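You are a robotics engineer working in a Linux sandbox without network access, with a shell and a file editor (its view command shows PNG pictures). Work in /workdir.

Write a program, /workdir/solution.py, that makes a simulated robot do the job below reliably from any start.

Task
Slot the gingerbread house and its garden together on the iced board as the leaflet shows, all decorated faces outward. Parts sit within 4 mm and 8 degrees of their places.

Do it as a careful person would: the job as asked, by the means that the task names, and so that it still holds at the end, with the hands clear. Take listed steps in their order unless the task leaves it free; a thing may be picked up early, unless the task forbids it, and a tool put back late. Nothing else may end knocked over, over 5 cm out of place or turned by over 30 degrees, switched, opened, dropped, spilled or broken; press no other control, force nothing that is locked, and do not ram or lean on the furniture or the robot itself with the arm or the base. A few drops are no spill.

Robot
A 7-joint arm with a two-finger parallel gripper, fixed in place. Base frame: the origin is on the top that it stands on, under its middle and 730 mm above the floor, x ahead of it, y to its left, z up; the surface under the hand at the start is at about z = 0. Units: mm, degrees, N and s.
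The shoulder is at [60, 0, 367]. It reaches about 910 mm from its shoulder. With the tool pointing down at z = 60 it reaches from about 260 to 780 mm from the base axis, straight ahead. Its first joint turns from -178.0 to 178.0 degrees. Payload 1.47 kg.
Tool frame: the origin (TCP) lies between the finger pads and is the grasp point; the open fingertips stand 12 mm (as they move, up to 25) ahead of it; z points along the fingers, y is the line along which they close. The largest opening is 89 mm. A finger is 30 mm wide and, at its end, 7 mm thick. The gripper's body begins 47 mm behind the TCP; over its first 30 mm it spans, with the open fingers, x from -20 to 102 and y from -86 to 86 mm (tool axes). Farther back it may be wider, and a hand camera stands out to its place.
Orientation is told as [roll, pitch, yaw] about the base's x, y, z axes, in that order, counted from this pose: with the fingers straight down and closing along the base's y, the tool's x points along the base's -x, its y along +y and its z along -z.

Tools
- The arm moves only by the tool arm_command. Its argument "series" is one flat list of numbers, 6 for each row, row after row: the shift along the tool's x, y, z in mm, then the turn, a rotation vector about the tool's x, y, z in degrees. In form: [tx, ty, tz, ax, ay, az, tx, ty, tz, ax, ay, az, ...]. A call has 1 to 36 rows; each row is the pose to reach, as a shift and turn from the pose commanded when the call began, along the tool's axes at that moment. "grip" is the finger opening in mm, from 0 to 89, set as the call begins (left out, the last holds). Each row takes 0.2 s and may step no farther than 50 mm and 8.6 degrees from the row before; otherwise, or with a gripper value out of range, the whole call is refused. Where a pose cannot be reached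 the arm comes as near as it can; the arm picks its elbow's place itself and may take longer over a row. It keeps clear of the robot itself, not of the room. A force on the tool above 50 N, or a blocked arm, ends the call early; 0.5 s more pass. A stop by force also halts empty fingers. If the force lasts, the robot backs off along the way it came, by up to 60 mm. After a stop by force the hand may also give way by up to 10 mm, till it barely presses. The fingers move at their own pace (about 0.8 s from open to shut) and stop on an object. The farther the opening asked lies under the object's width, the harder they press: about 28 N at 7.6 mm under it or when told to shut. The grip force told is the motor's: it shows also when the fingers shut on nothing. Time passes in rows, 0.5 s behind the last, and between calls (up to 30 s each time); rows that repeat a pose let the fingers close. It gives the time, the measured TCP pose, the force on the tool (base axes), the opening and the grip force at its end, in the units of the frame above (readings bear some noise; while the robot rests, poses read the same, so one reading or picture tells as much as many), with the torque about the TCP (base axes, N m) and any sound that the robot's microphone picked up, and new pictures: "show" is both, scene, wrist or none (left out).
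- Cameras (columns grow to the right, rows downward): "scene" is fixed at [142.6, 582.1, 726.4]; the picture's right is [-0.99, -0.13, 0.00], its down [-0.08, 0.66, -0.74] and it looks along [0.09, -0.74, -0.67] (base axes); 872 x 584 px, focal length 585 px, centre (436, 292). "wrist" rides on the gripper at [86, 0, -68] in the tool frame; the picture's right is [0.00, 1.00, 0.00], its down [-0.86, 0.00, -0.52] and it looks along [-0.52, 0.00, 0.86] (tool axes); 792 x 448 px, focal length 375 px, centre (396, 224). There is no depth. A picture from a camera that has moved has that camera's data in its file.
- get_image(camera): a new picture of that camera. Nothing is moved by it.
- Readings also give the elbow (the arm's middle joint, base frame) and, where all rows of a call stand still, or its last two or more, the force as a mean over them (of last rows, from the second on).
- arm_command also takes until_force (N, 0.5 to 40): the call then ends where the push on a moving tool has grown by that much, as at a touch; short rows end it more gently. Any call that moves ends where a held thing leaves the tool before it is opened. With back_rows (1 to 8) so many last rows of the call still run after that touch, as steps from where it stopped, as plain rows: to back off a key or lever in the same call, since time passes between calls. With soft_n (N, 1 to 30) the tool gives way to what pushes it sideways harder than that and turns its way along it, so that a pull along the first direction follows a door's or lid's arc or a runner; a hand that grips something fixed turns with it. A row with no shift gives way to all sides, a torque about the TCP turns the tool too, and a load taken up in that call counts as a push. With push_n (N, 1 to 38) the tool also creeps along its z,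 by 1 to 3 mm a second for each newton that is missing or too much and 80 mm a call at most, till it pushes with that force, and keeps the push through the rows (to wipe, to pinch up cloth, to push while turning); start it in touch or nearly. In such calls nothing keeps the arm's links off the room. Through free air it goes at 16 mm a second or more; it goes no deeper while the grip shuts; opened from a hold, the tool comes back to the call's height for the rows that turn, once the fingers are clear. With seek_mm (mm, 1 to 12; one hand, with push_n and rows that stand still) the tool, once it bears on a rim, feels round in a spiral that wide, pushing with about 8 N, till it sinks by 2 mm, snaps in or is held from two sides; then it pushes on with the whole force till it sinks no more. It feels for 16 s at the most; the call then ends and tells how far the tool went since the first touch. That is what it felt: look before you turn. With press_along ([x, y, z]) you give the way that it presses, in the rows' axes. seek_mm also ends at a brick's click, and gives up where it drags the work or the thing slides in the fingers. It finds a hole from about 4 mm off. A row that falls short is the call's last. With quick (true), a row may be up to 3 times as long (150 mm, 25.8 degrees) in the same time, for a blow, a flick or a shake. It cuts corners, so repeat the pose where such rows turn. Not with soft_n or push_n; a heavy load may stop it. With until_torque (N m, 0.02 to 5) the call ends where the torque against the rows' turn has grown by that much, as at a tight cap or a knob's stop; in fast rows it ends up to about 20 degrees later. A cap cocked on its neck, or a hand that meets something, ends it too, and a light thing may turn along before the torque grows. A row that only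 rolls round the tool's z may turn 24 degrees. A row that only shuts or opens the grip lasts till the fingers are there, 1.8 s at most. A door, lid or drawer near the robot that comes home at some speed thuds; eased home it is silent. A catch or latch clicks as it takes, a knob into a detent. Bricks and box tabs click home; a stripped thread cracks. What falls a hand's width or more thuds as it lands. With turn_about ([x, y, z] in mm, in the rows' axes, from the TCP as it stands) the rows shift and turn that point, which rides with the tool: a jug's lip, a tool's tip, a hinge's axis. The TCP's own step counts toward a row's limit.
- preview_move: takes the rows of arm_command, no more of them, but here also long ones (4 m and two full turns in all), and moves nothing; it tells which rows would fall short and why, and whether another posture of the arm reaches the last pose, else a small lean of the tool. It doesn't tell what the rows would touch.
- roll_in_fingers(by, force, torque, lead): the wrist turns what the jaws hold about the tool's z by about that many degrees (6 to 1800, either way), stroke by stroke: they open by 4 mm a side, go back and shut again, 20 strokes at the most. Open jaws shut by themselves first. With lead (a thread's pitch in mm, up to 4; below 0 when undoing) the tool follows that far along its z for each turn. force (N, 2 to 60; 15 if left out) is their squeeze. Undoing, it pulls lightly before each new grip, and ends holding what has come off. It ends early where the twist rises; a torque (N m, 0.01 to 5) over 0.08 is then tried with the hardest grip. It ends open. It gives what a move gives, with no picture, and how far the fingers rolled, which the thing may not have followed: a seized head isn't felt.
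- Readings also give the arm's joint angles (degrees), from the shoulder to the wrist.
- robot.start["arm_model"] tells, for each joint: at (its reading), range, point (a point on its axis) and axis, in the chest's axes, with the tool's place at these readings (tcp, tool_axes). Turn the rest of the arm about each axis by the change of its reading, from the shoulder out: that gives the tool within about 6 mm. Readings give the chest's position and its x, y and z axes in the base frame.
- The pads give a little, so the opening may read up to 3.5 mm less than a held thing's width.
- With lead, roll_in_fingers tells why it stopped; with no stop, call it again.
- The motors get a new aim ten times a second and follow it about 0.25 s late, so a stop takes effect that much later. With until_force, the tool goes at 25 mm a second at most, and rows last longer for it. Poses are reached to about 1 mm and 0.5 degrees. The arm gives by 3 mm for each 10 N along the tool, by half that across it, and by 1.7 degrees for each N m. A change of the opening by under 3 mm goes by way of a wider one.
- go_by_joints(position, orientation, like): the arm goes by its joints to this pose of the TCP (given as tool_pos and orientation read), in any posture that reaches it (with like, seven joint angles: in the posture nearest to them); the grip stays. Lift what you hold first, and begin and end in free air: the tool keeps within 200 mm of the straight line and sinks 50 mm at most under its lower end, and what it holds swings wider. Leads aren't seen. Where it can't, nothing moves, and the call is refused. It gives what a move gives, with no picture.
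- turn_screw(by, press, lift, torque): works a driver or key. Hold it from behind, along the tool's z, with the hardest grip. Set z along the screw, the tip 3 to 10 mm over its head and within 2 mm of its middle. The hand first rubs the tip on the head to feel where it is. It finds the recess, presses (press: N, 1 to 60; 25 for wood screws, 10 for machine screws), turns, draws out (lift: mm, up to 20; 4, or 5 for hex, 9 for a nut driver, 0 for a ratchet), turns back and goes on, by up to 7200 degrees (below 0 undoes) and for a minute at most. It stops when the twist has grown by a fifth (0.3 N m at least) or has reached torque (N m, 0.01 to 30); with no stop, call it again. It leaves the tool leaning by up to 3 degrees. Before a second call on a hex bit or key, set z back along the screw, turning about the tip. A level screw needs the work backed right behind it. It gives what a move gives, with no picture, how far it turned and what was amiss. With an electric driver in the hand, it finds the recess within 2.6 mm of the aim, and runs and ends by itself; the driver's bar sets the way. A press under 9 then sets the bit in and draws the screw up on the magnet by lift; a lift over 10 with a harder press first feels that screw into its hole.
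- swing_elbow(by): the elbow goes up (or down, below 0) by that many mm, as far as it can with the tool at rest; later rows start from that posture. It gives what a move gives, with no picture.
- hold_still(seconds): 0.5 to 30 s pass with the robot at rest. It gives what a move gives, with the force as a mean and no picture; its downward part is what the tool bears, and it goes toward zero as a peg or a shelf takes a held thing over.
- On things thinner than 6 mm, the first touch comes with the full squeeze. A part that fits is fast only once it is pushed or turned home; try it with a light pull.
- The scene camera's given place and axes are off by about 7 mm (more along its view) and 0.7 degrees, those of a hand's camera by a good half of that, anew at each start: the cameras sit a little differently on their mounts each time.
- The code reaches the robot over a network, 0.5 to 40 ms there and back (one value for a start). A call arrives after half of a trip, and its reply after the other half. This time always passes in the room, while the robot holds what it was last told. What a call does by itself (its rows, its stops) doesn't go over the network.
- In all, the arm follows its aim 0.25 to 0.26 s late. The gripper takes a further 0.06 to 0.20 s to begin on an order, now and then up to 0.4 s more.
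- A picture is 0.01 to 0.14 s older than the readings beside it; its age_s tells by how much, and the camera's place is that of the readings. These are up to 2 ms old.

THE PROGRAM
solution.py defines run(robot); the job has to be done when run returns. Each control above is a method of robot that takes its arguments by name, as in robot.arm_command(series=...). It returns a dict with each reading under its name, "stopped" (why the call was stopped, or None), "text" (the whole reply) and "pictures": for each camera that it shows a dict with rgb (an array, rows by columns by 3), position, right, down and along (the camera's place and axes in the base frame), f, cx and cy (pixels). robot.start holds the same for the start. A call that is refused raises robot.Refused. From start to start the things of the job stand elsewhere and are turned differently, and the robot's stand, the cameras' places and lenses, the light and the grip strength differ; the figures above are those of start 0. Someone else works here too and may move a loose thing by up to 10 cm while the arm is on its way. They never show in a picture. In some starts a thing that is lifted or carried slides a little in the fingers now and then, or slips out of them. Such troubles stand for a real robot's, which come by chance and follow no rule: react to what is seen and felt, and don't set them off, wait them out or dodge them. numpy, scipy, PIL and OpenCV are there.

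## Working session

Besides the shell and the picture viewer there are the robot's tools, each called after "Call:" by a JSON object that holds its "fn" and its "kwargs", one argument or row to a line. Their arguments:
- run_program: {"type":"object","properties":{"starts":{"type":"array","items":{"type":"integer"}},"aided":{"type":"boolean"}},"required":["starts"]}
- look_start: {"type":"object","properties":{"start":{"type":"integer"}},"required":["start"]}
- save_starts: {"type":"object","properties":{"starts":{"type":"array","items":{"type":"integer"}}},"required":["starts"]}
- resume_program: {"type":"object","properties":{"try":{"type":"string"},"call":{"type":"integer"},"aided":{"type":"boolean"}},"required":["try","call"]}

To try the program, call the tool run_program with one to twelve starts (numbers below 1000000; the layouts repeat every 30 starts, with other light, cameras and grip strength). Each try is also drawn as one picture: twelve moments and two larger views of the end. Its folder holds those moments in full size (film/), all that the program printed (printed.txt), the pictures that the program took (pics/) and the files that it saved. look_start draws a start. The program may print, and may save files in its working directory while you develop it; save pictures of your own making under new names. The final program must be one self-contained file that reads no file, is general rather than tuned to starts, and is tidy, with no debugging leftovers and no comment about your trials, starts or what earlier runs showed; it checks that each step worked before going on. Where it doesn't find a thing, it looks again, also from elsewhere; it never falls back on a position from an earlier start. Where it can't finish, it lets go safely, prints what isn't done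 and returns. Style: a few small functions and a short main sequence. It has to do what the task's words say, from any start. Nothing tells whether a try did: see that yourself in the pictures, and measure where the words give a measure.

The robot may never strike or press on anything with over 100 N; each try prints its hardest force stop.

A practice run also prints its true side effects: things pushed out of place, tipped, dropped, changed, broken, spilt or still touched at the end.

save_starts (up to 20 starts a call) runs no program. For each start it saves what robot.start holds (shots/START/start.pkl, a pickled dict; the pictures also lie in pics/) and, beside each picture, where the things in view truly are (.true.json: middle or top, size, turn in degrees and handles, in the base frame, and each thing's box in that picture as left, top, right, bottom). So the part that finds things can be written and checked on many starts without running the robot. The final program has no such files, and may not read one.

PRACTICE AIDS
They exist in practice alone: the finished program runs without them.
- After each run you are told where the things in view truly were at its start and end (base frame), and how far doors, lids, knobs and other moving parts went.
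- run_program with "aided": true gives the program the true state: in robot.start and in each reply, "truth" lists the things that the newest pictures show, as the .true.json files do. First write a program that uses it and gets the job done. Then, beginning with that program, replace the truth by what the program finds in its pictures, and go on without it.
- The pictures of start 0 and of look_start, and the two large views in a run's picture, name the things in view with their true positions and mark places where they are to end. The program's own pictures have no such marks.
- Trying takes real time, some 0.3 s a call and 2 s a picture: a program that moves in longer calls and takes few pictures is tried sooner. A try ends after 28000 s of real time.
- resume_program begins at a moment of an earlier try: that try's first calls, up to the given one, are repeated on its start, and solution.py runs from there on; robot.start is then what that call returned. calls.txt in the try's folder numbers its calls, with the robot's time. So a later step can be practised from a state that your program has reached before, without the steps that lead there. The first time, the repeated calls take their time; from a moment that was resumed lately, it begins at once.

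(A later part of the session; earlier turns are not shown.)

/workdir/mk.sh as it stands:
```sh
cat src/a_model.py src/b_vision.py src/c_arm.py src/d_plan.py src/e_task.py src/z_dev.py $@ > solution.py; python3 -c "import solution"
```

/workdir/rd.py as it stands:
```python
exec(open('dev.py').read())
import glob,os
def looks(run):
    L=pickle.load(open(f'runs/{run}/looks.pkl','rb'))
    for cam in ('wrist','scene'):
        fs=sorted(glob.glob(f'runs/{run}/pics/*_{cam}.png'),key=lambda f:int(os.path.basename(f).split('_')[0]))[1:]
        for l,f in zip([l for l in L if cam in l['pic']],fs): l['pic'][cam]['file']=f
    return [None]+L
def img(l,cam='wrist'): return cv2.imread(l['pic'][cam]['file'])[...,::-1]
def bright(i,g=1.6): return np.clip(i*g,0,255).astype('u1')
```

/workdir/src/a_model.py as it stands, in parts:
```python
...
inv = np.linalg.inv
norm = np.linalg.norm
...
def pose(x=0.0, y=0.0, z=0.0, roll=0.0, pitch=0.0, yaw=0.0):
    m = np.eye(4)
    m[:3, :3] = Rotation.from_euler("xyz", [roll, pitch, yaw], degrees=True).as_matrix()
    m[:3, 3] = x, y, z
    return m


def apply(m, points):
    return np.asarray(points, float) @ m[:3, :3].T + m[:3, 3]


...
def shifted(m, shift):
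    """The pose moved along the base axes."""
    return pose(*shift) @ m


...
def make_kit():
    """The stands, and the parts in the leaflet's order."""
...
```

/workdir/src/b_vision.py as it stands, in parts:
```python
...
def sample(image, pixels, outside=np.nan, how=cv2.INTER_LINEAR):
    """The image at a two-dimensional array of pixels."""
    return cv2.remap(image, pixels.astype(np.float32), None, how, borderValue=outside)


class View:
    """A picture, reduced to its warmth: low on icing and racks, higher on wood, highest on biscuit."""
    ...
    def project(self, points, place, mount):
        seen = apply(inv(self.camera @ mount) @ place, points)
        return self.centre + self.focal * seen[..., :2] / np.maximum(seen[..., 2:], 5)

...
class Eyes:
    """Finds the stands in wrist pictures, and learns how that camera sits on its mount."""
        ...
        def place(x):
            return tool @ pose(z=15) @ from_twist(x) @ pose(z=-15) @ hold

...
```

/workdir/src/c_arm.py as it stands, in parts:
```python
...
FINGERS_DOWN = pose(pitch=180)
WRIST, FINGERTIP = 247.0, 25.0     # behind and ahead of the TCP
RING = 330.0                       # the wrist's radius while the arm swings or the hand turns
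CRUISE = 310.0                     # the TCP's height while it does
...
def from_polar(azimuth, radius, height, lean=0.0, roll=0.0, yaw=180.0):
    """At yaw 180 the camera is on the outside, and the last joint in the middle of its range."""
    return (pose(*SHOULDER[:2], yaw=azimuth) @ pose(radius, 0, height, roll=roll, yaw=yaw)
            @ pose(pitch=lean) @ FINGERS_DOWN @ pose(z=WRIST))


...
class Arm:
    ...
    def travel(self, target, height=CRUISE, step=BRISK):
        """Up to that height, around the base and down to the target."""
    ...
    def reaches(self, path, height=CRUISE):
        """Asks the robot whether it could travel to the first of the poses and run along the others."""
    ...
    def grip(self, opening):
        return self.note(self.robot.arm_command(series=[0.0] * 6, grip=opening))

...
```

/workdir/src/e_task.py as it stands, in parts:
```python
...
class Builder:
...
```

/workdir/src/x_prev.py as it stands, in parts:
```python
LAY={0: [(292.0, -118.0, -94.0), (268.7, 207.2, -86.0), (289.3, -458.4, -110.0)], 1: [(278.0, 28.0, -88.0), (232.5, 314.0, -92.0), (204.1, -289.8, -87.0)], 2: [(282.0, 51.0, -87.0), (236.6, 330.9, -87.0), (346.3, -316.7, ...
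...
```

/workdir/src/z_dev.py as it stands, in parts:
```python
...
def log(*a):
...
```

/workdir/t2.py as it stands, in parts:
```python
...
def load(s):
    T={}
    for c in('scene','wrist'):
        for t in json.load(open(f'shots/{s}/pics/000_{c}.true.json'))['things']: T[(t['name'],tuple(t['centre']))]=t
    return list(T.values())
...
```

Call:
{"fn": "run_program", "kwargs": {
  "starts": [17,19,16,0,26,9],
  "aided": true
}}

```text
start 17: the program ran to its end; ended at 340 s after 254 calls; force stops 0; side effects: ginger roof2 is still touched; picture: runs/029_start17/film.png
truly, at the start (base frame, mm): iced board middle [405.0, 73.0, 10.0], turned -139.0 degrees; ridge biscuit middle [287.0, -291.0, 36.0], turned -119.0 degrees; door gable middle [689.0, 231.0, 63.0], turned -135.0 degrees; window gable middle [717.0, 203.0, 63.0], turned -135.0 degrees; chimney biscuit middle [120.0, -295.0, 36.0], turned -119.0 degrees; gingerbread man middle [245.0, -170.0, 44.0], turned -119.0 degrees; snowman biscuit middle [203.0, -244.0, 45.0], turned -119.0 degrees; wall biscuit middle [579.0, 342.0, 43.0], turned -135.0 degrees; roof biscuit middle [634.0, 286.0, 56.0], turned -135.0 degrees; forked tree biscuit middle [162.0, -318.0, 47.0], turned -119.0 degrees; pointed tree biscuit middle [287.0, -194.0, 51.0], turned -119.0 degrees; fence biscuit middle [203.0, -146.0, 30.0], turned -119.0 degrees; wall biscuit middle [607.0, 314.0, 43.0], turned -135.0 degrees; roof biscuit middle [662.0, 259.0, 56.0], turned -135.0 degrees; forked tree biscuit middle [203.0, -342.0, 47.0], turned -119.0 degrees; pointed tree biscuit middle [245.0, -268.0, 51.0], turned -119.0 degrees
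truly, at the end (base frame, mm): iced board middle [405.0, 73.0, 10.0], turned -139.0 degrees; ridge biscuit middle [287.0, -291.0, 36.0], turned -119.0 degrees; door gable middle [689.0, 231.0, 63.0], turned -135.0 degrees; window gable middle [717.0, 203.0, 63.0], turned -135.0 degrees; chimney biscuit middle [120.0, -295.0, 36.0], turned -119.0 degrees; gingerbread man middle [245.0, -170.0, 44.0], turned -119.0 degrees; snowman biscuit middle [203.0, -244.0, 45.0], turned -119.0 degrees; wall biscuit middle [579.0, 342.0, 43.0], turned -135.0 degrees; roof biscuit middle [634.0, 286.0, 56.0], turned -135.0 degrees; forked tree biscuit middle [162.0, -318.0, 47.0], turned -119.0 degrees; pointed tree biscuit middle [287.0, -194.0, 51.0], turned -119.0 degrees; fence biscuit middle [203.0, -146.0, 30.0], turned -119.0 degrees; wall biscuit middle [607.0, 314.0, 43.0], turned -135.0 degrees; roof biscuit middle [381.0, 14.0, 146.0], turned -52.0 degrees; forked tree biscuit middle [203.0, -342.0, 47.0], turned -119.0 degrees; pointed tree biscuit middle [245.0, -268.0, 51.0], turned -119.0 degrees
cpu 15 clock 340.2 last:  340.2 c253 #38   S true[0.0 0.4 -6.2] yaw 3 tilt 52 moved [7.50 43.90 -14.90 89.60 4.50 103.00 -116.40] 3.90

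start 19: the program ran to its end; ended at 264 s after 172 calls; force stops 0; side effects: ginger roof2 is still touched; picture: runs/029_start19/film.png
truly, at the start (base frame, mm): iced board middle [312.0, 243.0, 10.0], turned -87.0 degrees; ridge biscuit middle [342.0, -93.0, 36.0], turned -94.0 degrees; door gable middle [289.0, 549.0, 63.0], turned -90.0 degrees; window gable middle [328.0, 549.0, 63.0], turned -90.0 degrees; chimney biscuit middle [192.0, -167.0, 36.0], turned -94.0 degrees; gingerbread man middle [252.0, -1.0, 44.0], turned -94.0 degrees; snowman biscuit middle [246.0, -86.0, 45.0], turned -94.0 degrees; wall biscuit middle [133.0, 548.0, 43.0], turned -90.0 degrees; roof biscuit middle [211.0, 549.0, 56.0], turned -90.0 degrees; forked tree biscuit middle [240.0, -171.0, 47.0], turned -94.0 degrees; pointed tree biscuit middle [300.0, -5.0, 51.0], turned -94.0 degrees; fence biscuit middle [204.0, 2.0, 30.0], turned -94.0 degrees; wall biscuit middle [172.0, 549.0, 43.0], turned -90.0 degrees; roof biscuit middle [250.0, 549.0, 56.0], turned -90.0 degrees; forked tree biscuit middle [288.0, -174.0, 47.0], turned -94.0 degrees; pointed tree biscuit middle [294.0, -89.0, 51.0], turned -94.0 degrees
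truly, at the end (base frame, mm): iced board middle [312.0, 243.0, 10.0], turned -87.0 degrees; ridge biscuit middle [342.0, -93.0, 36.0], turned -94.0 degrees; door gable middle [289.0, 549.0, 63.0], turned -90.0 degrees; window gable middle [328.0, 549.0, 63.0], turned -90.0 degrees; chimney biscuit middle [192.0, -167.0, 36.0], turned -94.0 degrees; gingerbread man middle [252.0, -1.0, 44.0], turned -94.0 degrees; snowman biscuit middle [246.0, -86.0, 45.0], turned -94.0 degrees; wall biscuit middle [133.0, 548.0, 43.0], turned -90.0 degrees; roof biscuit middle [211.0, 549.0, 56.0], turned -90.0 degrees; forked tree biscuit middle [240.0, -171.0, 47.0], turned -94.0 degrees; pointed tree biscuit middle [300.0, -5.0, 51.0], turned -94.0 degrees; fence biscuit middle [204.0, 2.0, 30.0], turned -94.0 degrees; wall biscuit middle [172.0, 549.0, 43.0], turned -90.0 degrees; roof biscuit middle [343.0, 188.0, 146.0], turned 0.0 degrees; forked tree biscuit middle [288.0, -174.0, 47.0], turned -94.0 degrees; pointed tree biscuit middle [294.0, -89.0, 51.0], turned -94.0 degrees
cpu 12 clock 263.9 last:  263.9 c171 #38   S true[-0.3 1.4 -5.4] yaw 3 tilt 52 moved [38.90 46.90 -3.20 82.60 -10.20 104.50 -120.70] 4.80

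start 16: the program ran to its end; ended at 273 s after 184 calls; force stops 0; side effects: ginger roof2 is still touched; picture: runs/029_start16/film.png
truly, at the start (base frame, mm): iced board middle [292.0, 47.0, 10.0], turned -88.0 degrees; ridge biscuit middle [230.0, -322.0, 36.0], turned -104.0 degrees; door gable middle [249.0, 325.0, 63.0], turned -95.0 degrees; window gable middle [288.0, 322.0, 63.0], turned -95.0 degrees; chimney biscuit middle [70.0, -371.0, 36.0], turned -104.0 degrees; gingerbread man middle [157.0, -217.0, 44.0], turned -104.0 degrees; snowman biscuit middle [137.0, -299.0, 45.0], turned -104.0 degrees; roof biscuit middle [172.0, 332.0, 56.0], turned -95.0 degrees; forked tree biscuit middle [117.0, -382.0, 47.0], turned -104.0 degrees; pointed tree biscuit middle [204.0, -228.0, 51.0], turned -104.0 degrees; fence biscuit middle [110.0, -205.0, 30.0], turned -104.0 degrees; roof biscuit middle [211.0, 328.0, 56.0], turned -95.0 degrees; forked tree biscuit middle [163.0, -393.0, 47.0], turned -104.0 degrees; pointed tree biscuit middle [183.0, -311.0, 51.0], turned -104.0 degrees; fence biscuit middle [90.0, -288.0, 30.0], turned -104.0 degrees; gingerbread house leaflet middle [560.0, -52.0, 133.0], turned -89.0 degrees
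truly, at the end (base frame, mm): iced board middle [292.0, 47.0, 10.0], turned -88.0 degrees; ridge biscuit middle [230.0, -322.0, 36.0], turned -104.0 degrees; door gable middle [249.0, 325.0, 63.0], turned -95.0 degrees; window gable middle [288.0, 322.0, 63.0], turned -95.0 degrees; chimney biscuit middle [70.0, -371.0, 36.0], turned -104.0 degrees; gingerbread man middle [157.0, -217.0, 44.0], turned -104.0 degrees; snowman biscuit middle [137.0, -299.0, 45.0], turned -104.0 degrees; roof biscuit middle [172.0, 332.0, 56.0], turned -95.0 degrees; forked tree biscuit middle [117.0, -382.0, 47.0], turned -104.0 degrees; pointed tree biscuit middle [204.0, -228.0, 51.0], turned -104.0 degrees; fence biscuit middle [110.0, -205.0, 30.0], turned -104.0 degrees; roof biscuit middle [321.0, -10.0, 146.0], turned -1.0 degrees; forked tree biscuit middle [163.0, -393.0, 47.0], turned -104.0 degrees; pointed tree biscuit middle [183.0, -311.0, 51.0], turned -104.0 degrees; fence biscuit middle [90.0, -288.0, 30.0], turned -104.0 degrees; gingerbread house leaflet middle [560.0, -52.0, 133.0], turned -89.0 degrees
cpu 15 clock 273.1 last:  273.1 c183 #38   S true[0.0 0.8 -5.5] yaw 3 tilt 52 moved [25.20 28.40 -7.50 115.50 -22.40 86.50 -128.30] 4.00

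start 0: the program ran to its end; ended at 246 s after 163 calls; force stops 0; side effects: ginger roof2 is still touched; picture: runs/029_start0/film.png
truly, at the start (base frame, mm): iced board middle [292.0, -118.0, 10.0], turned -94.0 degrees; ridge biscuit middle [357.0, -483.0, 36.0], turned -110.0 degrees; door gable middle [327.0, 212.0, 63.0], turned -86.0 degrees; window gable middle [366.0, 214.0, 63.0], turned -86.0 degrees; chimney biscuit middle [192.0, -513.0, 36.0], turned -110.0 degrees; gingerbread man middle [296.0, -371.0, 44.0], turned -110.0 degrees; snowman biscuit middle [267.0, -450.0, 45.0], turned -110.0 degrees; wall biscuit middle [171.0, 201.0, 43.0], turned -86.0 degrees; roof biscuit middle [249.0, 206.0, 56.0], turned -86.0 degrees; forked tree biscuit middle [237.0, -530.0, 47.0], turned -110.0 degrees; pointed tree biscuit middle [341.0, -387.0, 51.0], turned -110.0 degrees; fence biscuit middle [251.0, -354.0, 30.0], turned -110.0 degrees; wall biscuit middle [210.0, 204.0, 43.0], turned -86.0 degrees; roof biscuit middle [288.0, 209.0, 56.0], turned -86.0 degrees; forked tree biscuit middle [282.0, -547.0, 47.0], turned -110.0 degrees; pointed tree biscuit middle [312.0, -467.0, 51.0], turned -110.0 degrees
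truly, at the end (base frame, mm): iced board middle [292.0, -118.0, 10.0], turned -94.0 degrees; ridge biscuit middle [357.0, -483.0, 36.0], turned -110.0 degrees; door gable middle [327.0, 212.0, 63.0], turned -86.0 degrees; window gable middle [366.0, 214.0, 63.0], turned -86.0 degrees; chimney biscuit middle [192.0, -513.0, 36.0], turned -110.0 degrees; gingerbread man middle [296.0, -371.0, 44.0], turned -110.0 degrees; snowman biscuit middle [267.0, -450.0, 45.0], turned -110.0 degrees; wall biscuit middle [171.0, 201.0, 43.0], turned -86.0 degrees; roof biscuit middle [249.0, 206.0, 56.0], turned -86.0 degrees; forked tree biscuit middle [237.0, -530.0, 47.0], turned -110.0 degrees; pointed tree biscuit middle [341.0, -387.0, 51.0], turned -110.0 degrees; fence biscuit middle [251.0, -354.0, 30.0], turned -110.0 degrees; wall biscuit middle [210.0, 204.0, 43.0], turned -86.0 degrees; roof biscuit middle [315.0, -174.0, 148.0], turned -8.0 degrees; forked tree biscuit middle [282.0, -547.0, 47.0], turned -110.0 degrees; pointed tree biscuit middle [312.0, -467.0, 51.0], turned -110.0 degrees
cpu 14 clock 245.8 last:  245.8 c162 #38   S true[-1.0 0.8 -2.5] yaw 1 tilt 52 moved [21.80 29.20 -28.00 120.90 -28.50 74.00 -141.40] 4.90

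start 26: the program ran to its end; ended at 252 s after 162 calls; force stops 0; side effects: ginger roof2 is still touched; picture: runs/029_start26/film.png
truly, at the start (base frame, mm): iced board middle [291.0, -261.0, 10.0], turned -86.0 degrees; ridge biscuit middle [285.0, -595.0, 36.0], turned -74.0 degrees; door gable middle [387.0, 64.0, 63.0], turned -86.0 degrees; window gable middle [425.0, 67.0, 63.0], turned -86.0 degrees; chimney biscuit middle [170.0, -716.0, 36.0], turned -74.0 degrees; gingerbread man middle [170.0, -540.0, 44.0], turned -74.0 degrees; snowman biscuit middle [193.0, -621.0, 45.0], turned -74.0 degrees; wall biscuit middle [231.0, 53.0, 43.0], turned -86.0 degrees; roof biscuit middle [309.0, 59.0, 56.0], turned -86.0 degrees; forked tree biscuit middle [216.0, -703.0, 47.0], turned -74.0 degrees; pointed tree biscuit middle [216.0, -527.0, 51.0], turned -74.0 degrees; fence biscuit middle [123.0, -553.0, 30.0], turned -74.0 degrees; wall biscuit middle [270.0, 56.0, 43.0], turned -86.0 degrees; roof biscuit middle [348.0, 61.0, 56.0], turned -86.0 degrees; forked tree biscuit middle [262.0, -690.0, 47.0], turned -74.0 degrees; pointed tree biscuit middle [239.0, -608.0, 51.0], turned -74.0 degrees
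truly, at the end (base frame, mm): iced board middle [291.0, -261.0, 10.0], turned -86.0 degrees; ridge biscuit middle [285.0, -595.0, 36.0], turned -74.0 degrees; door gable middle [387.0, 64.0, 63.0], turned -86.0 degrees; window gable middle [425.0, 67.0, 63.0], turned -86.0 degrees; chimney biscuit middle [170.0, -716.0, 36.0], turned -74.0 degrees; gingerbread man middle [170.0, -540.0, 44.0], turned -74.0 degrees; snowman biscuit middle [193.0, -621.0, 45.0], turned -74.0 degrees; wall biscuit middle [231.0, 53.0, 43.0], turned -86.0 degrees; roof biscuit middle [309.0, 59.0, 56.0], turned -86.0 degrees; forked tree biscuit middle [216.0, -703.0, 47.0], turned -74.0 degrees; pointed tree biscuit middle [216.0, -527.0, 51.0], turned -74.0 degrees; fence biscuit middle [123.0, -553.0, 30.0], turned -74.0 degrees; wall biscuit middle [270.0, 56.0, 43.0], turned -86.0 degrees; roof biscuit middle [322.0, -315.0, 148.0], turned -1.0 degrees; forked tree biscuit middle [262.0, -690.0, 47.0], turned -74.0 degrees; pointed tree biscuit middle [239.0, -608.0, 51.0], turned -74.0 degrees
cpu 14 clock 251.5 last:  251.5 c161 #38   S true[-0.7 0.6 -2.1] yaw 1 tilt 52 moved [0.00 29.30 -21.30 119.40 -47.10 64.30 -146.70] 3.90

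start 9: the program ran to its end; ended at 250 s after 155 calls; force stops 0; side effects: ginger roof2 is still touched; picture: runs/029_start9/film.png
truly, at the start (base frame, mm): iced board middle [445.0, -168.0, 10.0], turned 137.0 degrees; ridge biscuit middle [244.0, 142.0, 36.0], turned 116.0 degrees; door gable middle [652.0, -374.0, 63.0], turned 127.0 degrees; window gable middle [621.0, -397.0, 63.0], turned 127.0 degrees; chimney biscuit middle [337.0, 281.0, 36.0], turned 116.0 degrees; gingerbread man middle [368.0, 107.0, 44.0], turned 116.0 degrees; snowman biscuit middle [331.0, 184.0, 45.0], turned 116.0 degrees; wall biscuit middle [777.0, -280.0, 43.0], turned 127.0 degrees; roof biscuit middle [715.0, -327.0, 56.0], turned 127.0 degrees; forked tree biscuit middle [294.0, 260.0, 47.0], turned 116.0 degrees; pointed tree biscuit middle [324.0, 86.0, 51.0], turned 116.0 degrees; fence biscuit middle [411.0, 128.0, 30.0], turned 116.0 degrees; wall biscuit middle [746.0, -303.0, 43.0], turned 127.0 degrees; roof biscuit middle [683.0, -350.0, 56.0], turned 127.0 degrees; forked tree biscuit middle [250.0, 239.0, 47.0], turned 116.0 degrees; pointed tree biscuit middle [287.0, 163.0, 51.0], turned 116.0 degrees
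truly, at the end (base frame, mm): iced board middle [445.0, -168.0, 10.0], turned 137.0 degrees; ridge biscuit middle [244.0, 142.0, 36.0], turned 116.0 degrees; door gable middle [652.0, -374.0, 63.0], turned 127.0 degrees; window gable middle [621.0, -397.0, 63.0], turned 127.0 degrees; chimney biscuit middle [337.0, 281.0, 36.0], turned 116.0 degrees; gingerbread man middle [368.0, 107.0, 44.0], turned 116.0 degrees; snowman biscuit middle [331.0, 184.0, 45.0], turned 116.0 degrees; wall biscuit middle [777.0, -280.0, 43.0], turned 127.0 degrees; roof biscuit middle [715.0, -327.0, 56.0], turned 127.0 degrees; forked tree biscuit middle [294.0, 260.0, 47.0], turned 116.0 degrees; pointed tree biscuit middle [324.0, 86.0, 51.0], turned 116.0 degrees; fence biscuit middle [411.0, 128.0, 30.0], turned 116.0 degrees; wall biscuit middle [746.0, -303.0, 43.0], turned 127.0 degrees; roof biscuit middle [390.0, -155.0, 152.0], turned -143.0 degrees; forked tree biscuit middle [250.0, 239.0, 47.0], turned 116.0 degrees; pointed tree biscuit middle [287.0, 163.0, 51.0], turned 116.0 degrees
cpu 13 clock 249.7 last:  249.7 c154 #38   S true[0.1 0.6 5.1] yaw -5 tilt 51 moved [-73.70 32.00 21.00 112.90 16.70 85.30 -82.60] 4.40
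```

```bash
cd /workdir; for s in 0 9 19 17 16 26; do echo == $s; grep -E "descent False" runs/029_start$s/log.txt | cut -c1-250;  grep -E "  S " runs/029_start$s/log.txt | sed -E 's/([0-9]\.[0-9])[0-9]/\1/g; s/ +/ /g; s/-0\.0\b/0/g; s/\.0\b//g' | awk 'NR<=7 || NR%5==3' | awk '{if(NR>5){print $1,$5,$6,$7,$12,$NF}else print}' ; done
```

```text
== 0
 171.9 c116 #15 S true[-0.7 0.3 1.2] yaw -0 tilt 61 first [-1.8 -45 28.8 146.6 -7.9 82.2 -74.3] 3.7
 174.1 c118 #16 S true[-0.9 0.1 1.1] yaw -0 tilt 61 [36 330 581 -29 0 238] [35.6 -27.9 -0.3 138.4 -24.6 85.9 -53.3] 4.5
 177.1 c120 #17 S true[-0.6 0.2 0.3] yaw -1 tilt 61 [-6 330 581 -29 0 330] [-4.4 -24.5 -4.9 143.9 -24.6 36.9 -136.5] 4.8
 179.6 c122 #18 S true[-0.9 0.4 0.2] yaw -0 tilt 76 [-6 489 479 -29 -60 346] [14.4 12 -27.5 114.8 -75.8 52.1 -138.5] 4.4
 181.9 c124 #19 S true[-1.2 0.8 -2.1] yaw 2 tilt 61 [-6 489 479 22 -60 346] [27.8 11.6 -34.7 113.2 -40.8 99.4 -147.2] 4.2
184.8 true[-0.6 0.3 -2.1] hover 4.5
189 true[-0.6 0.4 -2.2] wait 4
193.2 true[-0.6 0.4 -2.2] wait 4.6
211.4 true[-1 0.9 -1.9] moved 4.4
227.2 true[-0.4 1 -2.6] moved 4.7
243 true[-0.8 0.9 -2.5] moved 4.3
== 9
 173.5 c108 #15 S true[0.8 0.4 0.3] yaw -1 tilt 61 first [-34.6 55.6 19.9 32.4 -1 118.5 33.4] 4.6
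 177 c110 #16 S true[0.9 -0.2 -1.1] yaw 1 tilt 62 [-28 330 581 -29 0 155] [4.3 -31.4 -26.7 136.5 3.5 95.7 36.7] 3.7
 180.7 c112 #17 S true[0 -0.2 6.2] yaw 1 tilt 56 [-56 330 581 -29 0 267] [-60.8 -28 2.4 140.9 -29.8 69.6 -79] 4.2
 183.1 c114 #18 S true[-0.2 -0.3 6.4] yaw -7 tilt 73 [-56 495 479 -29 -60 267] [-17.9 15.9 -39.6 107.6 -24.4 114.8 -109.1] 5.1
 185.8 c116 #19 S true[-0.3 0.5 5.5] yaw -5 tilt 60 [-56 495 479 21 -60 267] [-77.9 13.5 22.6 107.2 23.2 116.2 -73.2] 4.6
188.6 true[0 0.9 6.4] hover 5.1
192.8 true[0.1 0.8 6.3] wait 4.5
197.1 true[0 0.8 6.3] wait 4.5
215.3 true[0 0.6 6.4] moved 5.1
231.2 true[-0.5 0.7 5.6] moved 4.2
246.8 true[0 0.4 6.1] moved 4.8
== 19
 187 c125 #15 S true[-0.8 0 0.2] yaw -1 tilt 62 first [100.3 16.7 -35.7 92.6 -3 99.9 -26.8] 4.7
 190.3 c127 #16 S true[-0.8 0.3 -0.7] yaw -1 tilt 62 [70 330 581 -29 0 201] [44.9 -29.1 20.7 135.8 -3.9 97.4 -29.2] 4.7
 193.6 c129 #17 S true[-1 0.6 -0.6] yaw 0 tilt 62 [35 330 581 -29 0 313] [21 -25.9 8.3 143.7 -23 42.2 -123.5] 4.8
 197 c131 #18 S true[-0.7 0.7 -2.1] yaw 2 tilt 77 [35 602 479 -29 -60 313] [41.9 30.2 -9.9 86.7 -56.9 87.6 -136.3] 5.3
 199.3 c133 #19 S true[-0.5 1.3 -5.1] yaw 4 tilt 61 [35 602 479 22 -60 313] [40.8 35.6 -6.7 73 -18.1 130.6 -125.7] 5.2
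202.2 true[-0.4 1.3 -5.1] hover 4.2
206.4 true[-0.4 1.3 -5.1] wait 4.6
210.7 true[-0.4 1.3 -5.1] wait 4.5
229.1 true[-0.8 0.8 -5.1] moved 4.7
245 true[-0.2 1 -5.3] moved 4.4
261 true[-0.3 1 -5] moved 4.9
== 17
 265.5 c207 #15 S true[0 0 -1.2] yaw 0 tilt 62 first [42.6 34.8 -32.3 66.9 2.3 107.5 -33.4] 3.6
 268.3 c209 #16 S true[0.5 0.1 -1.8] yaw -0 tilt 63 [22 330 581 -29 0 203] [-9.9 -30.9 26.3 136.2 -2.6 96.3 -34.5] 3.5
 271.3 c211 #17 S true[-0.6 0.6 -1.6] yaw -1 tilt 63 [-6 330 581 -29 0 301] [-19.8 -26.8 8.4 143.3 -25.6 48.1 -112.1] 3.8
 273.8 c213 #18 S true[0.1 0.9 -2.9] yaw 2 tilt 77 [-6 576 479 -29 -60 301] [14.3 26.9 -24.4 93.1 -46.2 93.3 -132] 3.7
 276.1 c215 #19 S true[0 0.9 -6] yaw 4 tilt 61 [-6 576 479 22 -60 301] [10.6 31.6 -21.2 80.8 -3.1 130.7 -117.6] 3.8
278.9 true[0 0.3 -5.7] hover 3.7
283.2 true[0.5 0.8 -5.1] wait 4.1
287.4 true[0.5 0.8 -5.1] wait 3.6
305.7 true[0.2 0.8 -5.7] moved 4.1
321.5 true[-0.1 1 -5.3] moved 4
337.4 true[0.4 0.5 -5.7] moved 3.8
== 16
 119.7 c77 #11 descent False 3.60 [1.83 1.55 3.86 0.07 -0.10 -0.37] [-0.90 -0.30 -0.30] [-0.40 -0.70 0.60] None
 197.1 c137 #15 S true[-0.9 0 1.2] yaw 0 tilt 61 first [125.9 -46.3 -46.6 134.4 -27.2 111.4 9.4] 3.4
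 200.4 c139 #16 S true[-0.8 0.4 -0.3] yaw -1 tilt 62 [63 330 581 -29 0 202] [29.1 -31.8 28.1 136.4 -2 96.5 -34.7] 4.2
 203.9 c141 #17 S true[-1.2 0.2 -1.2] yaw 0 tilt 63 [16 330 581 -29 0 330] [13 -24.5 -0.5 144.3 -22.2 35.8 -138.3] 4.1
 206.3 c143 #18 S true[-0.7 0.6 -2] yaw 2 tilt 77 [16 499 479 -29 -60 330] [27.6 11.6 -15 113.5 -68.4 69.8 -134.7] 4
 208.6 c145 #19 S true[-0.3 1 -5.3] yaw 3 tilt 61 [16 499 479 22 -60 330] [29.1 12.9 -11.9 107.6 -30.9 112.9 -134.6] 4.4
211.5 true[-0.4 1.1 -6.3] hover 3.8
215.8 true[-0.5 1.1 -6.3] wait 3.9
220 true[-0.5 1.1 -6.3] wait 4.5
238.4 true[-0.3 1.4 -5.3] moved 4
254.4 true[-0.1 1.4 -5.8] moved 4.4
270.2 true[-0.3 1 -6] moved 3.9
== 26
 176.8 c115 #15 S true[-0.9 0.8 0.9] yaw -0 tilt 61 first [-7.9 -36.8 7 147.6 -26.9 68.1 -86.2] 4.2
 178.5 c117 #16 S true[-0.6 0.6 1.6] yaw -0 tilt 61 [3 330 581 -29 0 271] [-8.6 -28 7.9 141.3 -27.8 66.2 -84.2] 3.9
 181 c119 #17 S true[0 0.3 1.1] yaw -1 tilt 61 [-19 330 581 -29 0 330] [-21.6 -24.4 -1.2 144.1 -22.4 35.8 -138.3] 4.3
 183.8 c121 #18 S true[-1.3 1.1 0.4] yaw -0 tilt 76 [-19 502 479 -29 -60 367] [28.3 31.4 -66.4 109.7 -64.2 15.6 -149.1] 4.3
 186.6 c123 #19 S true[-1.3 0.7 -1.1] yaw 0 tilt 60 [-19 502 479 21 -60 367] [6.8 12.7 -28.5 112.5 -53.6 83.6 -157.2] 4.4
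189.6 true[-0.5 0.7 -1.9] hover 4.2
193.9 true[-0.5 0.8 -1.8] wait 4.3
198.2 true[-0.5 0.8 -1.8] wait 4.4
216.6 true[-0.8 0.8 -1.7] moved 4.7
232.6 true[-1.2 0.3 -1.1] moved 4.2
248.6 true[-0.5 0.5 -1.4] moved 4.5
```

```bash
cd /workdir; grep -E "descent|plan|SHORT|STOP|REFUSED" runs/029_start16/log.txt | cut -c1-150; for s in 0 9 19 17 26; do grep descent runs/029_start$s/log.txt | awk '{printf "%s %s %s %s | ",$6,$7,$8,$9}'; echo; done; grep -E "SHORT|STOP|REFUSED" runs/029*/log.txt runs/028*/log.txt | cut -c1-200 | head -20
```

```text
   6.4 c4 #0   REFUSED go_by_joints it found no way there; nothing moved
  66.1 c46 #9 right wall plan 0 lean [-10.00 0.00]
  77.7 c53 #10 descent True 3.30 [1.22 -0.68 -0.09 -0.09 -0.00 0.05] [0.40 -0.10 0.30] [-0.10 -0.10 0.30] None
  82.0 c55 #10 descent True 3.40 [-0.63 -0.73 -0.17 -0.09 -0.00 0.05] [0.00 0.30 -0.30] [0.40 -0.30 0.40] None
  86.4 c57 #10 descent True 3.40 [0.33 -0.41 -0.65 -0.09 -0.00 0.05] [0.10 -0.80 0.20] [1.00 0.10 0.80] None
  90.8 c59 #10 descent True 3.50 [0.27 -0.20 0.07 -0.09 -0.00 0.05] [0.30 0.30 0.30] [-0.10 -0.20 0.00] None
  95.1 c61 #10 descent True 3.40 [0.54 0.09 0.33 -0.09 -0.00 0.05] [0.00 0.20 0.10] [-0.10 -0.20 0.70] None
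 103.2 c68 #10 door gable plan 0 lean [-5.00 0.00]
 110.8 c73 #11 descent True 3.40 [-0.06 -0.83 -0.59 0.11 0.00 0.13] [-0.20 -0.30 -0.40] [-0.30 0.70 0.00] None
 115.2 c75 #11 descent True 3.50 [-0.15 -0.82 -0.48 0.11 0.00 0.13] [0.40 0.50 0.10] [-0.70 1.00 0.70] None
 119.7 c77 #11 descent False 3.60 [1.83 1.55 3.86 0.07 -0.10 -0.37] [-0.90 -0.30 -0.30] [-0.40 -0.70 0.60] None
 124.1 c79 #11 descent True 3.50 [0.59 -0.57 0.86 -0.28 -0.40 0.22] [-0.90 0.70 0.50] [0.60 -0.50 -0.30] None
 128.4 c81 #11 descent True 3.40 [-0.91 -0.35 0.79 0.10 0.00 0.03] [0.50 0.30 -0.10] [0.80 -0.20 0.40] None
3.50 [-1.43 -0.52 0.30 | 3.30 [-1.25 -0.21 0.50 | 3.30 [-1.39 0.28 -0.00 | 3.50 [0.09 0.69 0.60 | 3.30 [0.24 1.40 -1.10 | 3.30 [0.77 0.29 -0.90 | 3.30 [0.30 1.26 -0.00 | 3.50 [0.33 0.86 -0.00 | 3.50 [-0.55 0.50 -0.60 | 3.30 [-0.76 -0.72 0.40 | 
3.40 [0.75 -0.55 -0.37 | 3.50 [0.46 -0.53 0.17 | 3.30 [0.65 -0.63 0.22 | 3.50 [0.56 -0.41 0.41 | 3.30 [-0.14 0.57 -0.30 | 4.30 [-0.91 0.98 -0.08 | 4.00 [0.12 0.40 0.32 | 3.60 [0.32 0.10 -0.87 | 3.30 [-0.26 0.18 -0.62 | 3.50 [-1.41 -0.30 -0.52 | 
3.50 [0.08 -0.14 0.10 | 3.40 [0.77 0.37 0.10 | 3.60 [-0.13 0.16 0.10 | 3.60 [0.38 -0.44 0.20 | 3.50 [0.07 0.46 1.10 | 3.50 [0.46 -0.18 -0.40 | 3.50 [-0.14 0.41 0.30 | 3.50 [0.37 -0.48 -0.30 | 3.30 [-0.24 -0.09 0.20 | 3.30 [0.06 -0.09 0.60 | 
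3.50 [1.09 -0.52 -0.30 | 3.30 [-0.53 0.55 0.70 | 3.40 [-0.39 -1.15 0.20 | 3.30 [-0.32 -0.51 -0.20 | 3.30 [2.09 0.75 0.60 | 3.30 [0.02 -0.91 -0.10 | 3.30 [1.65 -0.13 0.30 | 3.50 [-0.54 -0.48 0.20 | 3.30 [-0.54 1.22 0.20 | 3.50 [0.80 0.43 -0.40 | 
3.40 [1.01 -1.01 -0.10 | 3.30 [1.67 0.94 0.20 | 3.50 [-0.10 0.41 -0.50 | 3.30 [-0.17 0.10 0.50 | 3.50 [1.61 -0.96 -0.40 | 3.30 [-0.65 1.13 -1.40 | 3.50 [-0.75 -1.59 -1.40 | 3.60 [1.42 0.28 -0.10 | 3.60 [0.48 0.71 1.60 | 3.30 [-1.10 1.79 -0.70 | 
runs/029_start0/log.txt:   5.6 c4 #0   REFUSED go_by_joints it found no way there; nothing moved
runs/029_start16/log.txt:   6.4 c4 #0   REFUSED go_by_joints it found no way there; nothing moved
runs/029_start17/log.txt:  13.6 c10 #3   REFUSED go_by_joints it found no way there; nothing moved
runs/029_start19/log.txt:  11.7 c4 #0   REFUSED go_by_joints it found no way there; nothing moved
runs/029_start26/log.txt:   7.0 c4 #0   REFUSED go_by_joints it found no way there; nothing moved
runs/029_start9/log.txt:   7.2 c4 #0   REFUSED go_by_joints it found no way there; nothing moved
runs/028_start0/log.txt:   5.6 c4 #0   REFUSED go_by_joints it found no way there; nothing moved
runs/028_start16/log.txt:   6.4 c4 #0   REFUSED go_by_joints it found no way there; nothing moved
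runs/028_start17/log.txt:  13.4 c10 #3   REFUSED go_by_joints it found no way there; nothing moved
runs/028_start19/log.txt:  11.7 c4 #0   REFUSED go_by_joints it found no way there; nothing moved
runs/028_start26/log.txt:   7.0 c4 #0   REFUSED go_by_joints it found no way there; nothing moved
runs/028_start9/log.txt:   7.0 c4 #0   REFUSED go_by_joints it found no way there; nothing moved
```

```bash
cd /workdir; cat dev.py; python3 - <<'E'
import re
s=open('src/b_vision.py').read()
s+='''
    def droop(self, view, tool, hold, end):
        """By how much a held roof is turned about the pinch, going by where its top edge ends in the view."""
        angles = np.arange(-25, 25, 0.1)
        corners = [apply(turned(hold, angle), [(75 * end, y, 100) for y in (-2, -1, 0, 1, 2)]) for angle in angles]
        colours = np.log(sample(view.rgb, view.project(np.array(corners), tool, self.mount), [np.nan] * 3) + 20)
        colours = colours.mean(axis=1)[::-1]
        steps = np.nan_to_num(norm(colours[10:] - colours[:-10], axis=1))
        first = np.argmax(steps > 0.4 * steps.max())
        return angles[::-1][5 + first + steps[first:first + 10].argmax()]
'''
open('/tmp/b.py','w').write(s)
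E
cat > t21.py <<'E'
exec(open('rd.py').read()); exec(open('/tmp/b.py').read()); exec(open('src/d_plan.py').read())
def turned(hold,a): return pose(z=15)@pose(pitch=-a)@pose(z=-15)@hold
for run in ['029_start%d'%s for s in (0,9,19,17,16,26)]+['028_start0','028_start9']:
    L=looks(run); stands,parts=make_kit(); e=Eyes(stands,parts); out=[]; ref=None
    for i,l in enumerate(L):
        if not l or l['load'] is None or l['parts'][5][0] is not None and l['parts'][6][0] is not None: continue
        part=parts[5]; e.mount=l['mount']; hold=l['load']
        end=1 if inv(hold)[0,3]>0 else -1
        v=View(dict(l['pic']['wrist'],rgb=img(l)))
        d=e.droop(v,l['at'],hold,end)
        at=l['at']@hold; c=apply(at,[0,0,50]); t=min(l['truth'],key=lambda t:norm(t['centre']-c)); dz=((t['centre']-c)@at[:3,:3])[2]
        out.append('%d:%.1f/%.1f'%(i,d,-dz/1.24))
    print(run,' '.join(out[:12]))
E
python3 t21.py
```

```text
import pickle,numpy as np,cv2,time
from sheet import sheet
for f in ('a_model','b_vision','c_arm'): exec(open(f'src/{f}.py').read())
BIGP=[(GABLE,0,97.5,6),(GABLE,0,58.5,6),(ROOF,0,19.5,6),(ROOF,0,-19.5,6),(WALL,0,-58.5,7),(WALL,0,-97.5,7)]
SMALLP=[(RIDGE,0,72,6),(POINTED,-85,24,6),(POINTED,0,24,6),(FORKED,85,24,7),(FORKED,85,-24,7),(MAN,-85,-24,6),(SNOWMAN,0,-24,6),(FENCE,-85,-72,7),(FENCE,0,-72,7),(CHIMNEY,85,-72,6)]
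def load(s):
    L,F,TT=pickle.load(open(f'runs/015_start{s}/log.pkl','rb'))
    F={'board':F['board'],'big':F['big']@pose(y=-58.5),'small':F['small']@pose(y=-72)}
    V=[]
    for l in L:
        v=View(l['pic'],[(finger(k,l['grip']),l['at'],-np.inf) for k in (-1,1)]); v.tag=l['tag']; v.at=l['at']; V.append(v)
    return V,F
def overlay(v,image,gain=1.6,k=1):
    im=cv2.resize(np.clip(v.rgb*gain,0,255).astype('u1'),None,fx=3,fy=3,interpolation=cv2.INTER_CUBIC)
    im=np.roll(im,(-1,-1),(0,1))
    e=(image!=np.roll(image,1,0))|(image!=np.roll(image,1,1))
    im[e]=(0,255,255); return im
029_start0 13:-0.5/0.0 14:-0.9/-1.3 15:-1.2/-1.0 16:-0.5/-0.9 17:-0.4/-0.3 18:0.6/-0.2 19:2.3/1.7 20:2.1/1.7 21:2.1/1.8 22:2.1/1.8 23:2.0/1.7 24:2.2/1.8
029_start9 13:-1.7/-0.0 14:-1.1/0.3 15:-0.8/-0.3 16:-0.5/0.9 17:-5.2/-5.0 18:-5.7/-5.1 19:-5.3/-4.5 20:-6.0/-5.1 21:-6.1/-5.1 22:-5.9/-5.0 23:-6.1/-5.1 24:-5.6/-4.4
029_start19 13:-0.1/0.0 14:1.0/-0.4 15:0.7/-0.2 16:1.6/0.6 17:2.2/0.5 18:3.7/1.7 19:5.8/4.1 20:6.2/4.1 21:6.2/4.1 22:6.1/4.1 23:6.1/4.1 24:5.8/4.2
029_start17 13:-0.4/-0.0 14:0.0/0.5 15:0.3/0.9 16:1.0/1.4 17:1.4/1.3 18:1.9/2.4 19:4.1/4.8 20:3.6/4.6 21:3.7/4.1 22:3.7/4.1 23:3.7/4.1 24:3.6/4.3
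029_start16 13:-0.6/-0.0 14:-0.9/-0.7 15:-0.8/-1.0 16:0.1/0.2 17:1.8/0.9 18:2.6/1.6 19:5.5/4.3 20:5.4/5.0 21:5.4/5.0 22:5.4/5.0 23:5.5/5.1 24:5.7/4.3
029_start26 13:0.2/0.0 14:-1.0/-1.7 15:-0.1/-0.7 16:-0.2/-1.3 17:-0.5/-0.9 18:1.2/-0.3 19:2.5/0.9 20:2.1/1.5 21:2.0/1.5 22:2.1/1.5 23:2.0/1.5 24:2.3/1.4
028_start0 41:-0.1/-0.0 42:-0.2/-0.7 43:3.7/3.2 44:7.7/3.3 45:14.9/2.1 46:7.9/7.2 47:23.5/1.0 48:16.7/4.8 49:5.4/6.6 50:24.4/1.1 51:-6.5/1.5 54:-17.2/0.0
028_start9 41:-0.2/-0.0 42:0.2/-0.2 43:-5.8/-6.0 44:18.1/-0.1 45:24.0/0.1 48:24.4/-0.0 49:24.4/-0.4 50:24.4/-0.1 51:24.4/0.0 54:-0.1/-0.0 55:0.7/0.5 56:4.5/3.5
```

```bash
cd /workdir; cat > t22.py <<'E'
exec(open('rd.py').read()); exec(open('src/d_plan.py').read()); exec(open('src/x_prev.py').readline())
for s,l in LAY.items():
    stands,parts=make_kit()
    for st,p in zip(stands,l): st.place=pose(p[0],p[1],yaw=p[2])
    f=lambda m:'(%3.0f,%4.0f)%s'%(m[0,3],m[1,3],'*' if m[0,3]<199 and -135<m[1,3]<272 else ' ')
    b=stands[0].place
    print('%2d'%s,'%4.0f'%l[0][2],' '.join(f(b@parts[k].goal) for k in (12,14,15,13)),'| rack',' '.join(f(stands[2].place@parts[k].seat) for k in (12,13,7) ), '| large', f(stands[1].place@parts[0].seat))
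E
python3 t22.py; cat src/x_drag.py; ls shots | head -40 | tr '\n' ' '
```

```text
 0  -94 (218,   2)  (213, -70)  (207,-154)  (202,-227)  | rack (251,-354)  (222,-434)  (193,-514)  | large (171, 200)*
 1  -88 (192, 140)* (194,  67)* (197, -17)* (200, -90)  | rack (128,-209)  (132,-294)  (137,-378)  | large (135, 317) 
 2  -87 (194, 162)* (198,  89)* (202,   5)  (206, -68)  | rack (259,-247)  (276,-330)  (292,-414)  | large (139, 326) 
 3  -98 (213, 165)  (203,  93)  (192,  10)* (181, -62)* | rack (144,-257)  (155,-341)  (167,-425)  | large (130, 348) 
 4  -88 (162, 352)  (164, 279)  (167, 195)* (170, 122)* | rack (267,   0)  (246, -82)  (226,-165)  | large (172, 560) 
 5  -99 (201, 160)  (189,  88)* (176,   5)* (165, -67)* | rack (132,-265)  (157,-346)  (182,-427)  | large (186, 332) 
 6  -88 (165, 363)  (167, 290)  (170, 206)* (173, 133)* | rack (268, -18)  (252,-102)  (235,-185)  | large (207, 541) 
 7  -98 (196, 360)  (186, 288)  (175, 205)* (164, 133)* | rack (158, -60)* (191,-138)  (225,-216)  | large (130, 569) 
 8  -83 (156, 435)  (165, 363)  (175, 279)  (184, 207)* | rack (213,  52)  (233, -31)  (254,-113)  | large (149, 670) 
 9  137 (585,-186)  (532,-136)  (470, -79)  (417, -29)  | rack (411, 129)  (373, 205)  (336, 282)  | large (777,-280) 
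10  -87 (172,  44)* (176, -29)* (180,-113)* (184,-186)  | rack (123,-380)  (162,-455)  (200,-531)  | large (157, 243)*
11  -83 (175, 147)* (184,  75)* (194,  -9)* (203, -81)  | rack ( 80,-221)  ( 68,-305)  ( 57,-389)  | large ( 93, 337) 
12  -89 (183, 335)  (184, 262)* (185, 178)* (187, 105)* | rack (236,  -9)  (207, -89)  (178,-169)  | large ( 79, 541) 
13 -135 (523, 233)  (471, 181)  (412, 122)  (360,  70)  | rack (207, -31)  (178,-111)* (149,-191)  | large (577, 400) 
14  -91 (161, 336)  (159, 263)* (158, 179)* (157, 106)* | rack (251,  -7)  (251, -92)  (251,-177)  | large (232, 547) 
15  -86 (207, 251)  (212, 178)  (218,  94)  (223,  22)  | rack (155,-116)* (137,-199)  (120,-282)  | large (127, 427) 
16  -88 (206, 159)  (208,  86)  (211,   2)  (214, -71)  | rack (111,-205)  ( 90,-287)  ( 70,-370)  | large ( 94, 339) 
17 -139 (438, 211)  (383, 163)  (319, 108)  (264,  60)  | rack (202,-147)  (161,-221)  (120,-296)  | large (579, 341) 
18  -94 (186,  70)* (181,  -2)* (175, -86)* (170,-159)  | rack (190,-359)  (221,-439)  (251,-518)  | large (221, 233) 
19  -87 (224, 354)  (228, 281)  (232, 197)  (236, 124)  | rack (204,   2)  (198, -83)* (192,-168)  | large (133, 549) 
20  -84 (159, 336)  (167, 263)* (175, 180)* (183, 107)* | rack (277, -24)  (234, -98)  (192,-172)  | large (106, 520) 
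21  -86 (173, -14)* (178, -87)* (184,-171)  (189,-243)  | rack (239,-391)  (236,-476)  (233,-561)  | large (242, 169) 
22  -88 (182, 235)* (184, 162)* (187,  78)* (190,   5)* | rack (122,-163)  (146,-245)  (169,-326)  | large (159, 458) 
23  -96 (200,  55)  (192, -18)* (184,-101)* (176,-174)  | rack (175,-303)  (163,-387)  (152,-471)  | large (245, 227) 
24  -86 (176, 451)  (181, 378)  (187, 294)  (192, 222)* | rack (254,  68)  (260, -17)  (266,-102)  | large (115, 619) 
25  -85 (169, 103)* (175,  31)* (183, -53)* (189,-126)* | rack ( 55,-269)  ( 72,-352)  ( 88,-436)  | large (162, 299) 
26  -86 (201,-152)  (206,-225)  (212,-309)  (217,-381)  | rack (123,-553)  (147,-635)  (170,-716)  | large (230,  53) 
27  -94 (206, 111)  (201,  39)  (195, -45)* (190,-118)* | rack (139,-306)  (158,-388)  (177,-471)  | large (148, 314) 
28  -89 (225,  99)  (226,  26)  (227, -58)  (229,-131)  | rack (205,-337)  (249,-410)  (292,-483)  | large ( 92, 306) 
29  -87 (223, 350)  (227, 277)  (231, 193)  (235, 120)  | rack (182, -92)* (217,-169)  (253,-246)  | large (108, 522) 
def _run(robot):
    b=Builder(robot); arm=b.arm; b.survey()
    arm.grip(0)
    for stand,spot,force in ((b.board,(125,-10),12),(b.board,(-125,-10),25),(b.stands[2],(-100,72),12),(b.stands[2],(100,72),25)):
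        t=stand.place@pose(*spot,stand.top+FINGERTIP,yaw=-90)@FINGERS_DOWN
        arm.travel(shifted(t,[0,0,130])); b.sight(stand); before=stand.place
        arm.follow([shifted(t,[0,0,8])],10,until_force=4)
        arm.follow([shifted(t,[0,0,-5])],1.5,until_force=4); log('touch',arm.at[2,3]-t[2,3],arm.reply['contact_force'])
        arm.follow([arm.at]*5,push_n=force); log('press',arm.at[2,3]-t[2,3],arm.reply['contact_force'])
        for k in range(2):
            arm.follow([shifted(arm.at,stand.place[:3,1]*8)],2,push_n=force); log('drag',(arm.at-t)[:3,3],arm.reply['contact_force'])
        arm.rise(130); arm.travel(overview(stand)); v=[b.look()]; b.eyes.search(v,stand); b.eyes.fit(v,[stand],(3,2.5))
        log('moved',stand.name,to_twist(inv(before)@stand.place)[[0,1,5]],apply(inv(before)@stand.place,[*spot,0])[:2]-spot)
0 1 10 11 12 13 14 15 16 17 18 19 2 20 21 22 23 24 25 26 27 28 29 3 4 5 6 7 8 9 
```

```bash
cd /workdir; cat > src/x_plate.py <<'E'

def _run(robot):
    b=Builder(robot); arm=b.arm
    arm.grip(8); arm.travel(from_polar(20,RING,CRUISE+WRIST))
    for y in (0,110,180,263,280):
      for tipz in (38,44,62,70):
        o='y %d tip %d:'%(y,tipz)
        for lean in (-40,-20,0,20,40):
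          for side in (0,180):
            def ok(x):
                t=pose(x,y,tipz,yaw=-90)@pose(pitch=lean)@pose(z=FINGERTIP,yaw=side)@FINGERS_DOWN
                return arm.reaches([shifted(t,[0,0,60]),t])
            lo,hi=140,268
            while hi-lo>2:
                m=(lo+hi)//2
                if ok(m): hi=m
                else: lo=m
            o+=' %3d'%hi
          o+=' |'
        print(o)
E
sh mk.sh src/x_plate.py
```

```text
(no output)
```

Call:
{"fn": "run_program", "kwargs": {
  "starts": [14]
}}

```text
start 14: the program ran to its end; ended at 63 s after 1204 calls; force stops 0; side effects: none; picture: runs/030_start14/film.png
truly, at the start (base frame, mm): iced board middle [241.0, 220.0, 10.0], turned -91.0 degrees; ridge biscuit middle [395.0, -92.0, 36.0], turned -90.0 degrees; door gable middle [386.0, 526.0, 63.0], turned -98.0 degrees; window gable middle [425.0, 520.0, 63.0], turned -98.0 degrees; chimney biscuit middle [250.0, -176.0, 36.0], turned -90.0 degrees; gingerbread man middle [299.0, -7.0, 44.0], turned -90.0 degrees; snowman biscuit middle [299.0, -92.0, 45.0], turned -90.0 degrees; wall biscuit middle [232.0, 548.0, 43.0], turned -98.0 degrees; roof biscuit middle [309.0, 537.0, 56.0], turned -98.0 degrees; forked tree biscuit middle [298.0, -177.0, 47.0], turned -90.0 degrees; pointed tree biscuit middle [347.0, -7.0, 51.0], turned -90.0 degrees; fence biscuit middle [251.0, -6.0, 30.0], turned -90.0 degrees; wall biscuit middle [270.0, 542.0, 43.0], turned -98.0 degrees; roof biscuit middle [347.0, 531.0, 56.0], turned -98.0 degrees; forked tree biscuit middle [346.0, -177.0, 47.0], turned -90.0 degrees; pointed tree biscuit middle [347.0, -92.0, 51.0], turned -90.0 degrees
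truly, at the end (base frame, mm): iced board middle [241.0, 220.0, 10.0], turned -91.0 degrees; ridge biscuit middle [395.0, -92.0, 36.0], turned -90.0 degrees; door gable middle [386.0, 526.0, 63.0], turned -98.0 degrees; window gable middle [425.0, 520.0, 63.0], turned -98.0 degrees; chimney biscuit middle [250.0, -176.0, 36.0], turned -90.0 degrees; gingerbread man middle [299.0, -7.0, 44.0], turned -90.0 degrees; snowman biscuit middle [299.0, -92.0, 45.0], turned -90.0 degrees; wall biscuit middle [232.0, 548.0, 43.0], turned -98.0 degrees; roof biscuit middle [309.0, 537.0, 56.0], turned -98.0 degrees; forked tree biscuit middle [298.0, -177.0, 47.0], turned -90.0 degrees; pointed tree biscuit middle [347.0, -7.0, 51.0], turned -90.0 degrees; fence biscuit middle [251.0, -6.0, 30.0], turned -90.0 degrees; wall biscuit middle [270.0, 542.0, 43.0], turned -98.0 degrees; roof biscuit middle [347.0, 531.0, 56.0], turned -98.0 degrees; forked tree biscuit middle [346.0, -177.0, 47.0], turned -90.0 degrees; pointed tree biscuit middle [347.0, -92.0, 51.0], turned -90.0 degrees
y 0 tip 38: 198 198 | 210 210 | 238 238 | 210 210 | 198 198 |
y 0 tip 44: 198 198 | 210 210 | 238 238 | 210 210 | 198 198 |
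y 0 tip 62: 190 192 | 210 210 | 238 238 | 210 210 | 192 192 |
y 0 tip 70: 190 192 | 210 210 | 238 238 | 210 210 | 190 192 |
y 110 tip 38: 196 198 | 196 196 | 198 202 | 236 238 | 226 228 |
y 110 tip 44: 196 198 | 190 188 | 200 200 | 236 238 | 226 226 |
y 110 tip 62: 178 172 | 160 160 | 200 202 | 236 238 | 226 226 |
y 110 tip 70: 162 162 | 158 160 | 200 202 | 238 238 | 226 226 |
y 180 tip 38: 194 192 | 196 196 | 190 192 | 212 212 | 242 244 |
y 180 tip 44: 192 192 | 190 188 | 172 172 | 212 212 | 242 242 |
y 180 tip 62: 166 168 | 160 160 | 158 160 | 212 214 | 238 240 |
y 180 tip 70: 160 160 | 158 160 | 158 158 | 212 214 | 238 240 |
y 263 tip 38: 142 142 | 142 142 | 142 142 | 142 180 | 204 206 |
y 263 tip 44: 142 142 | 142 142 | 142 142 | 142 162 | 204 206 |
y 263 tip 62: 142 142 | 142 142 | 142 142 | 142 162 | 206 206 |
y 263 tip 70: 142 142 | 142 142 | 142 142 | 142 162 | 206 206 |
y 280 tip 38: 142 142 | 142 142 | 142 142 | 142 152 | 190 204 |
y 280 tip 44: 142 142 | 142 142 | 142 142 | 142 152 | 188 206 |
y 280 tip 62: 142 142 | 142 142 | 142 142 | 142 146 | 188 200 |
y 280 tip 70: 142 142 | 142 142 | 142 142 | 142 142 | 188 200 |
cpu 35 clock 6.2 last:    6.2 c1204 #0   PREVIEW 24 (row 24: the arm would meet the robot's body; short by 57.0 mm and 0.0 degr
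```

```bash
cd /workdir; cat > t23.py <<'E'
exec(open('rd.py').read()); exec(open('src/x_prev.py').readline())
import json
known=('biscuit','gable','iced board','gingerbread man')
for s,l in LAY.items():
    T={}
    for f in glob.glob(f'shots/{s}/pics/*.true.json')+glob.glob(f'shots/{s}/*.true.json'):
        d=json.load(open(f)); d=d if isinstance(d,list) else d.get('things',d)
        for t in d: T[t['name']]=t
    if os.path.exists(f'runs/015_start{s}/log.pkl'): pass
    b=pose(l[0][0],l[0][1],yaw=l[0][2]); r=pose(l[2][0],l[2][1],yaw=l[2][2]); o=''
    for n,t in T.items():
        if any(k in n for k in known): continue
        c=np.array(t.get('centre',t.get('middle',t.get('top'))))
        o+=' %s b%s r%s yaw %.0f size %s;'%(n[-12:],np.round(apply(inv(b),c))[:2],np.round(apply(inv(r),c))[:2],t.get('yaw',t.get('turn',0))-l[0][2],np.round(t['size']))
    print(s,o)
E
python3 t23.py | cut -c1-330
```

```text
0 
1 
2 
3 
4 
5 
6 
7 
8 
9 
10 
11 
12 
13 
14 
15 
16  ouse leaflet b[108. 264.] r[-342.  327.] yaw -1 size [420. 193. 265.];
17 
18 
19 
20 
21 
22  ouse leaflet b[ 76. 247.] r[-187.  368.] yaw 1 size [420. 193. 265.];
23 
24 
25 
26 
27 
28 
29 
```

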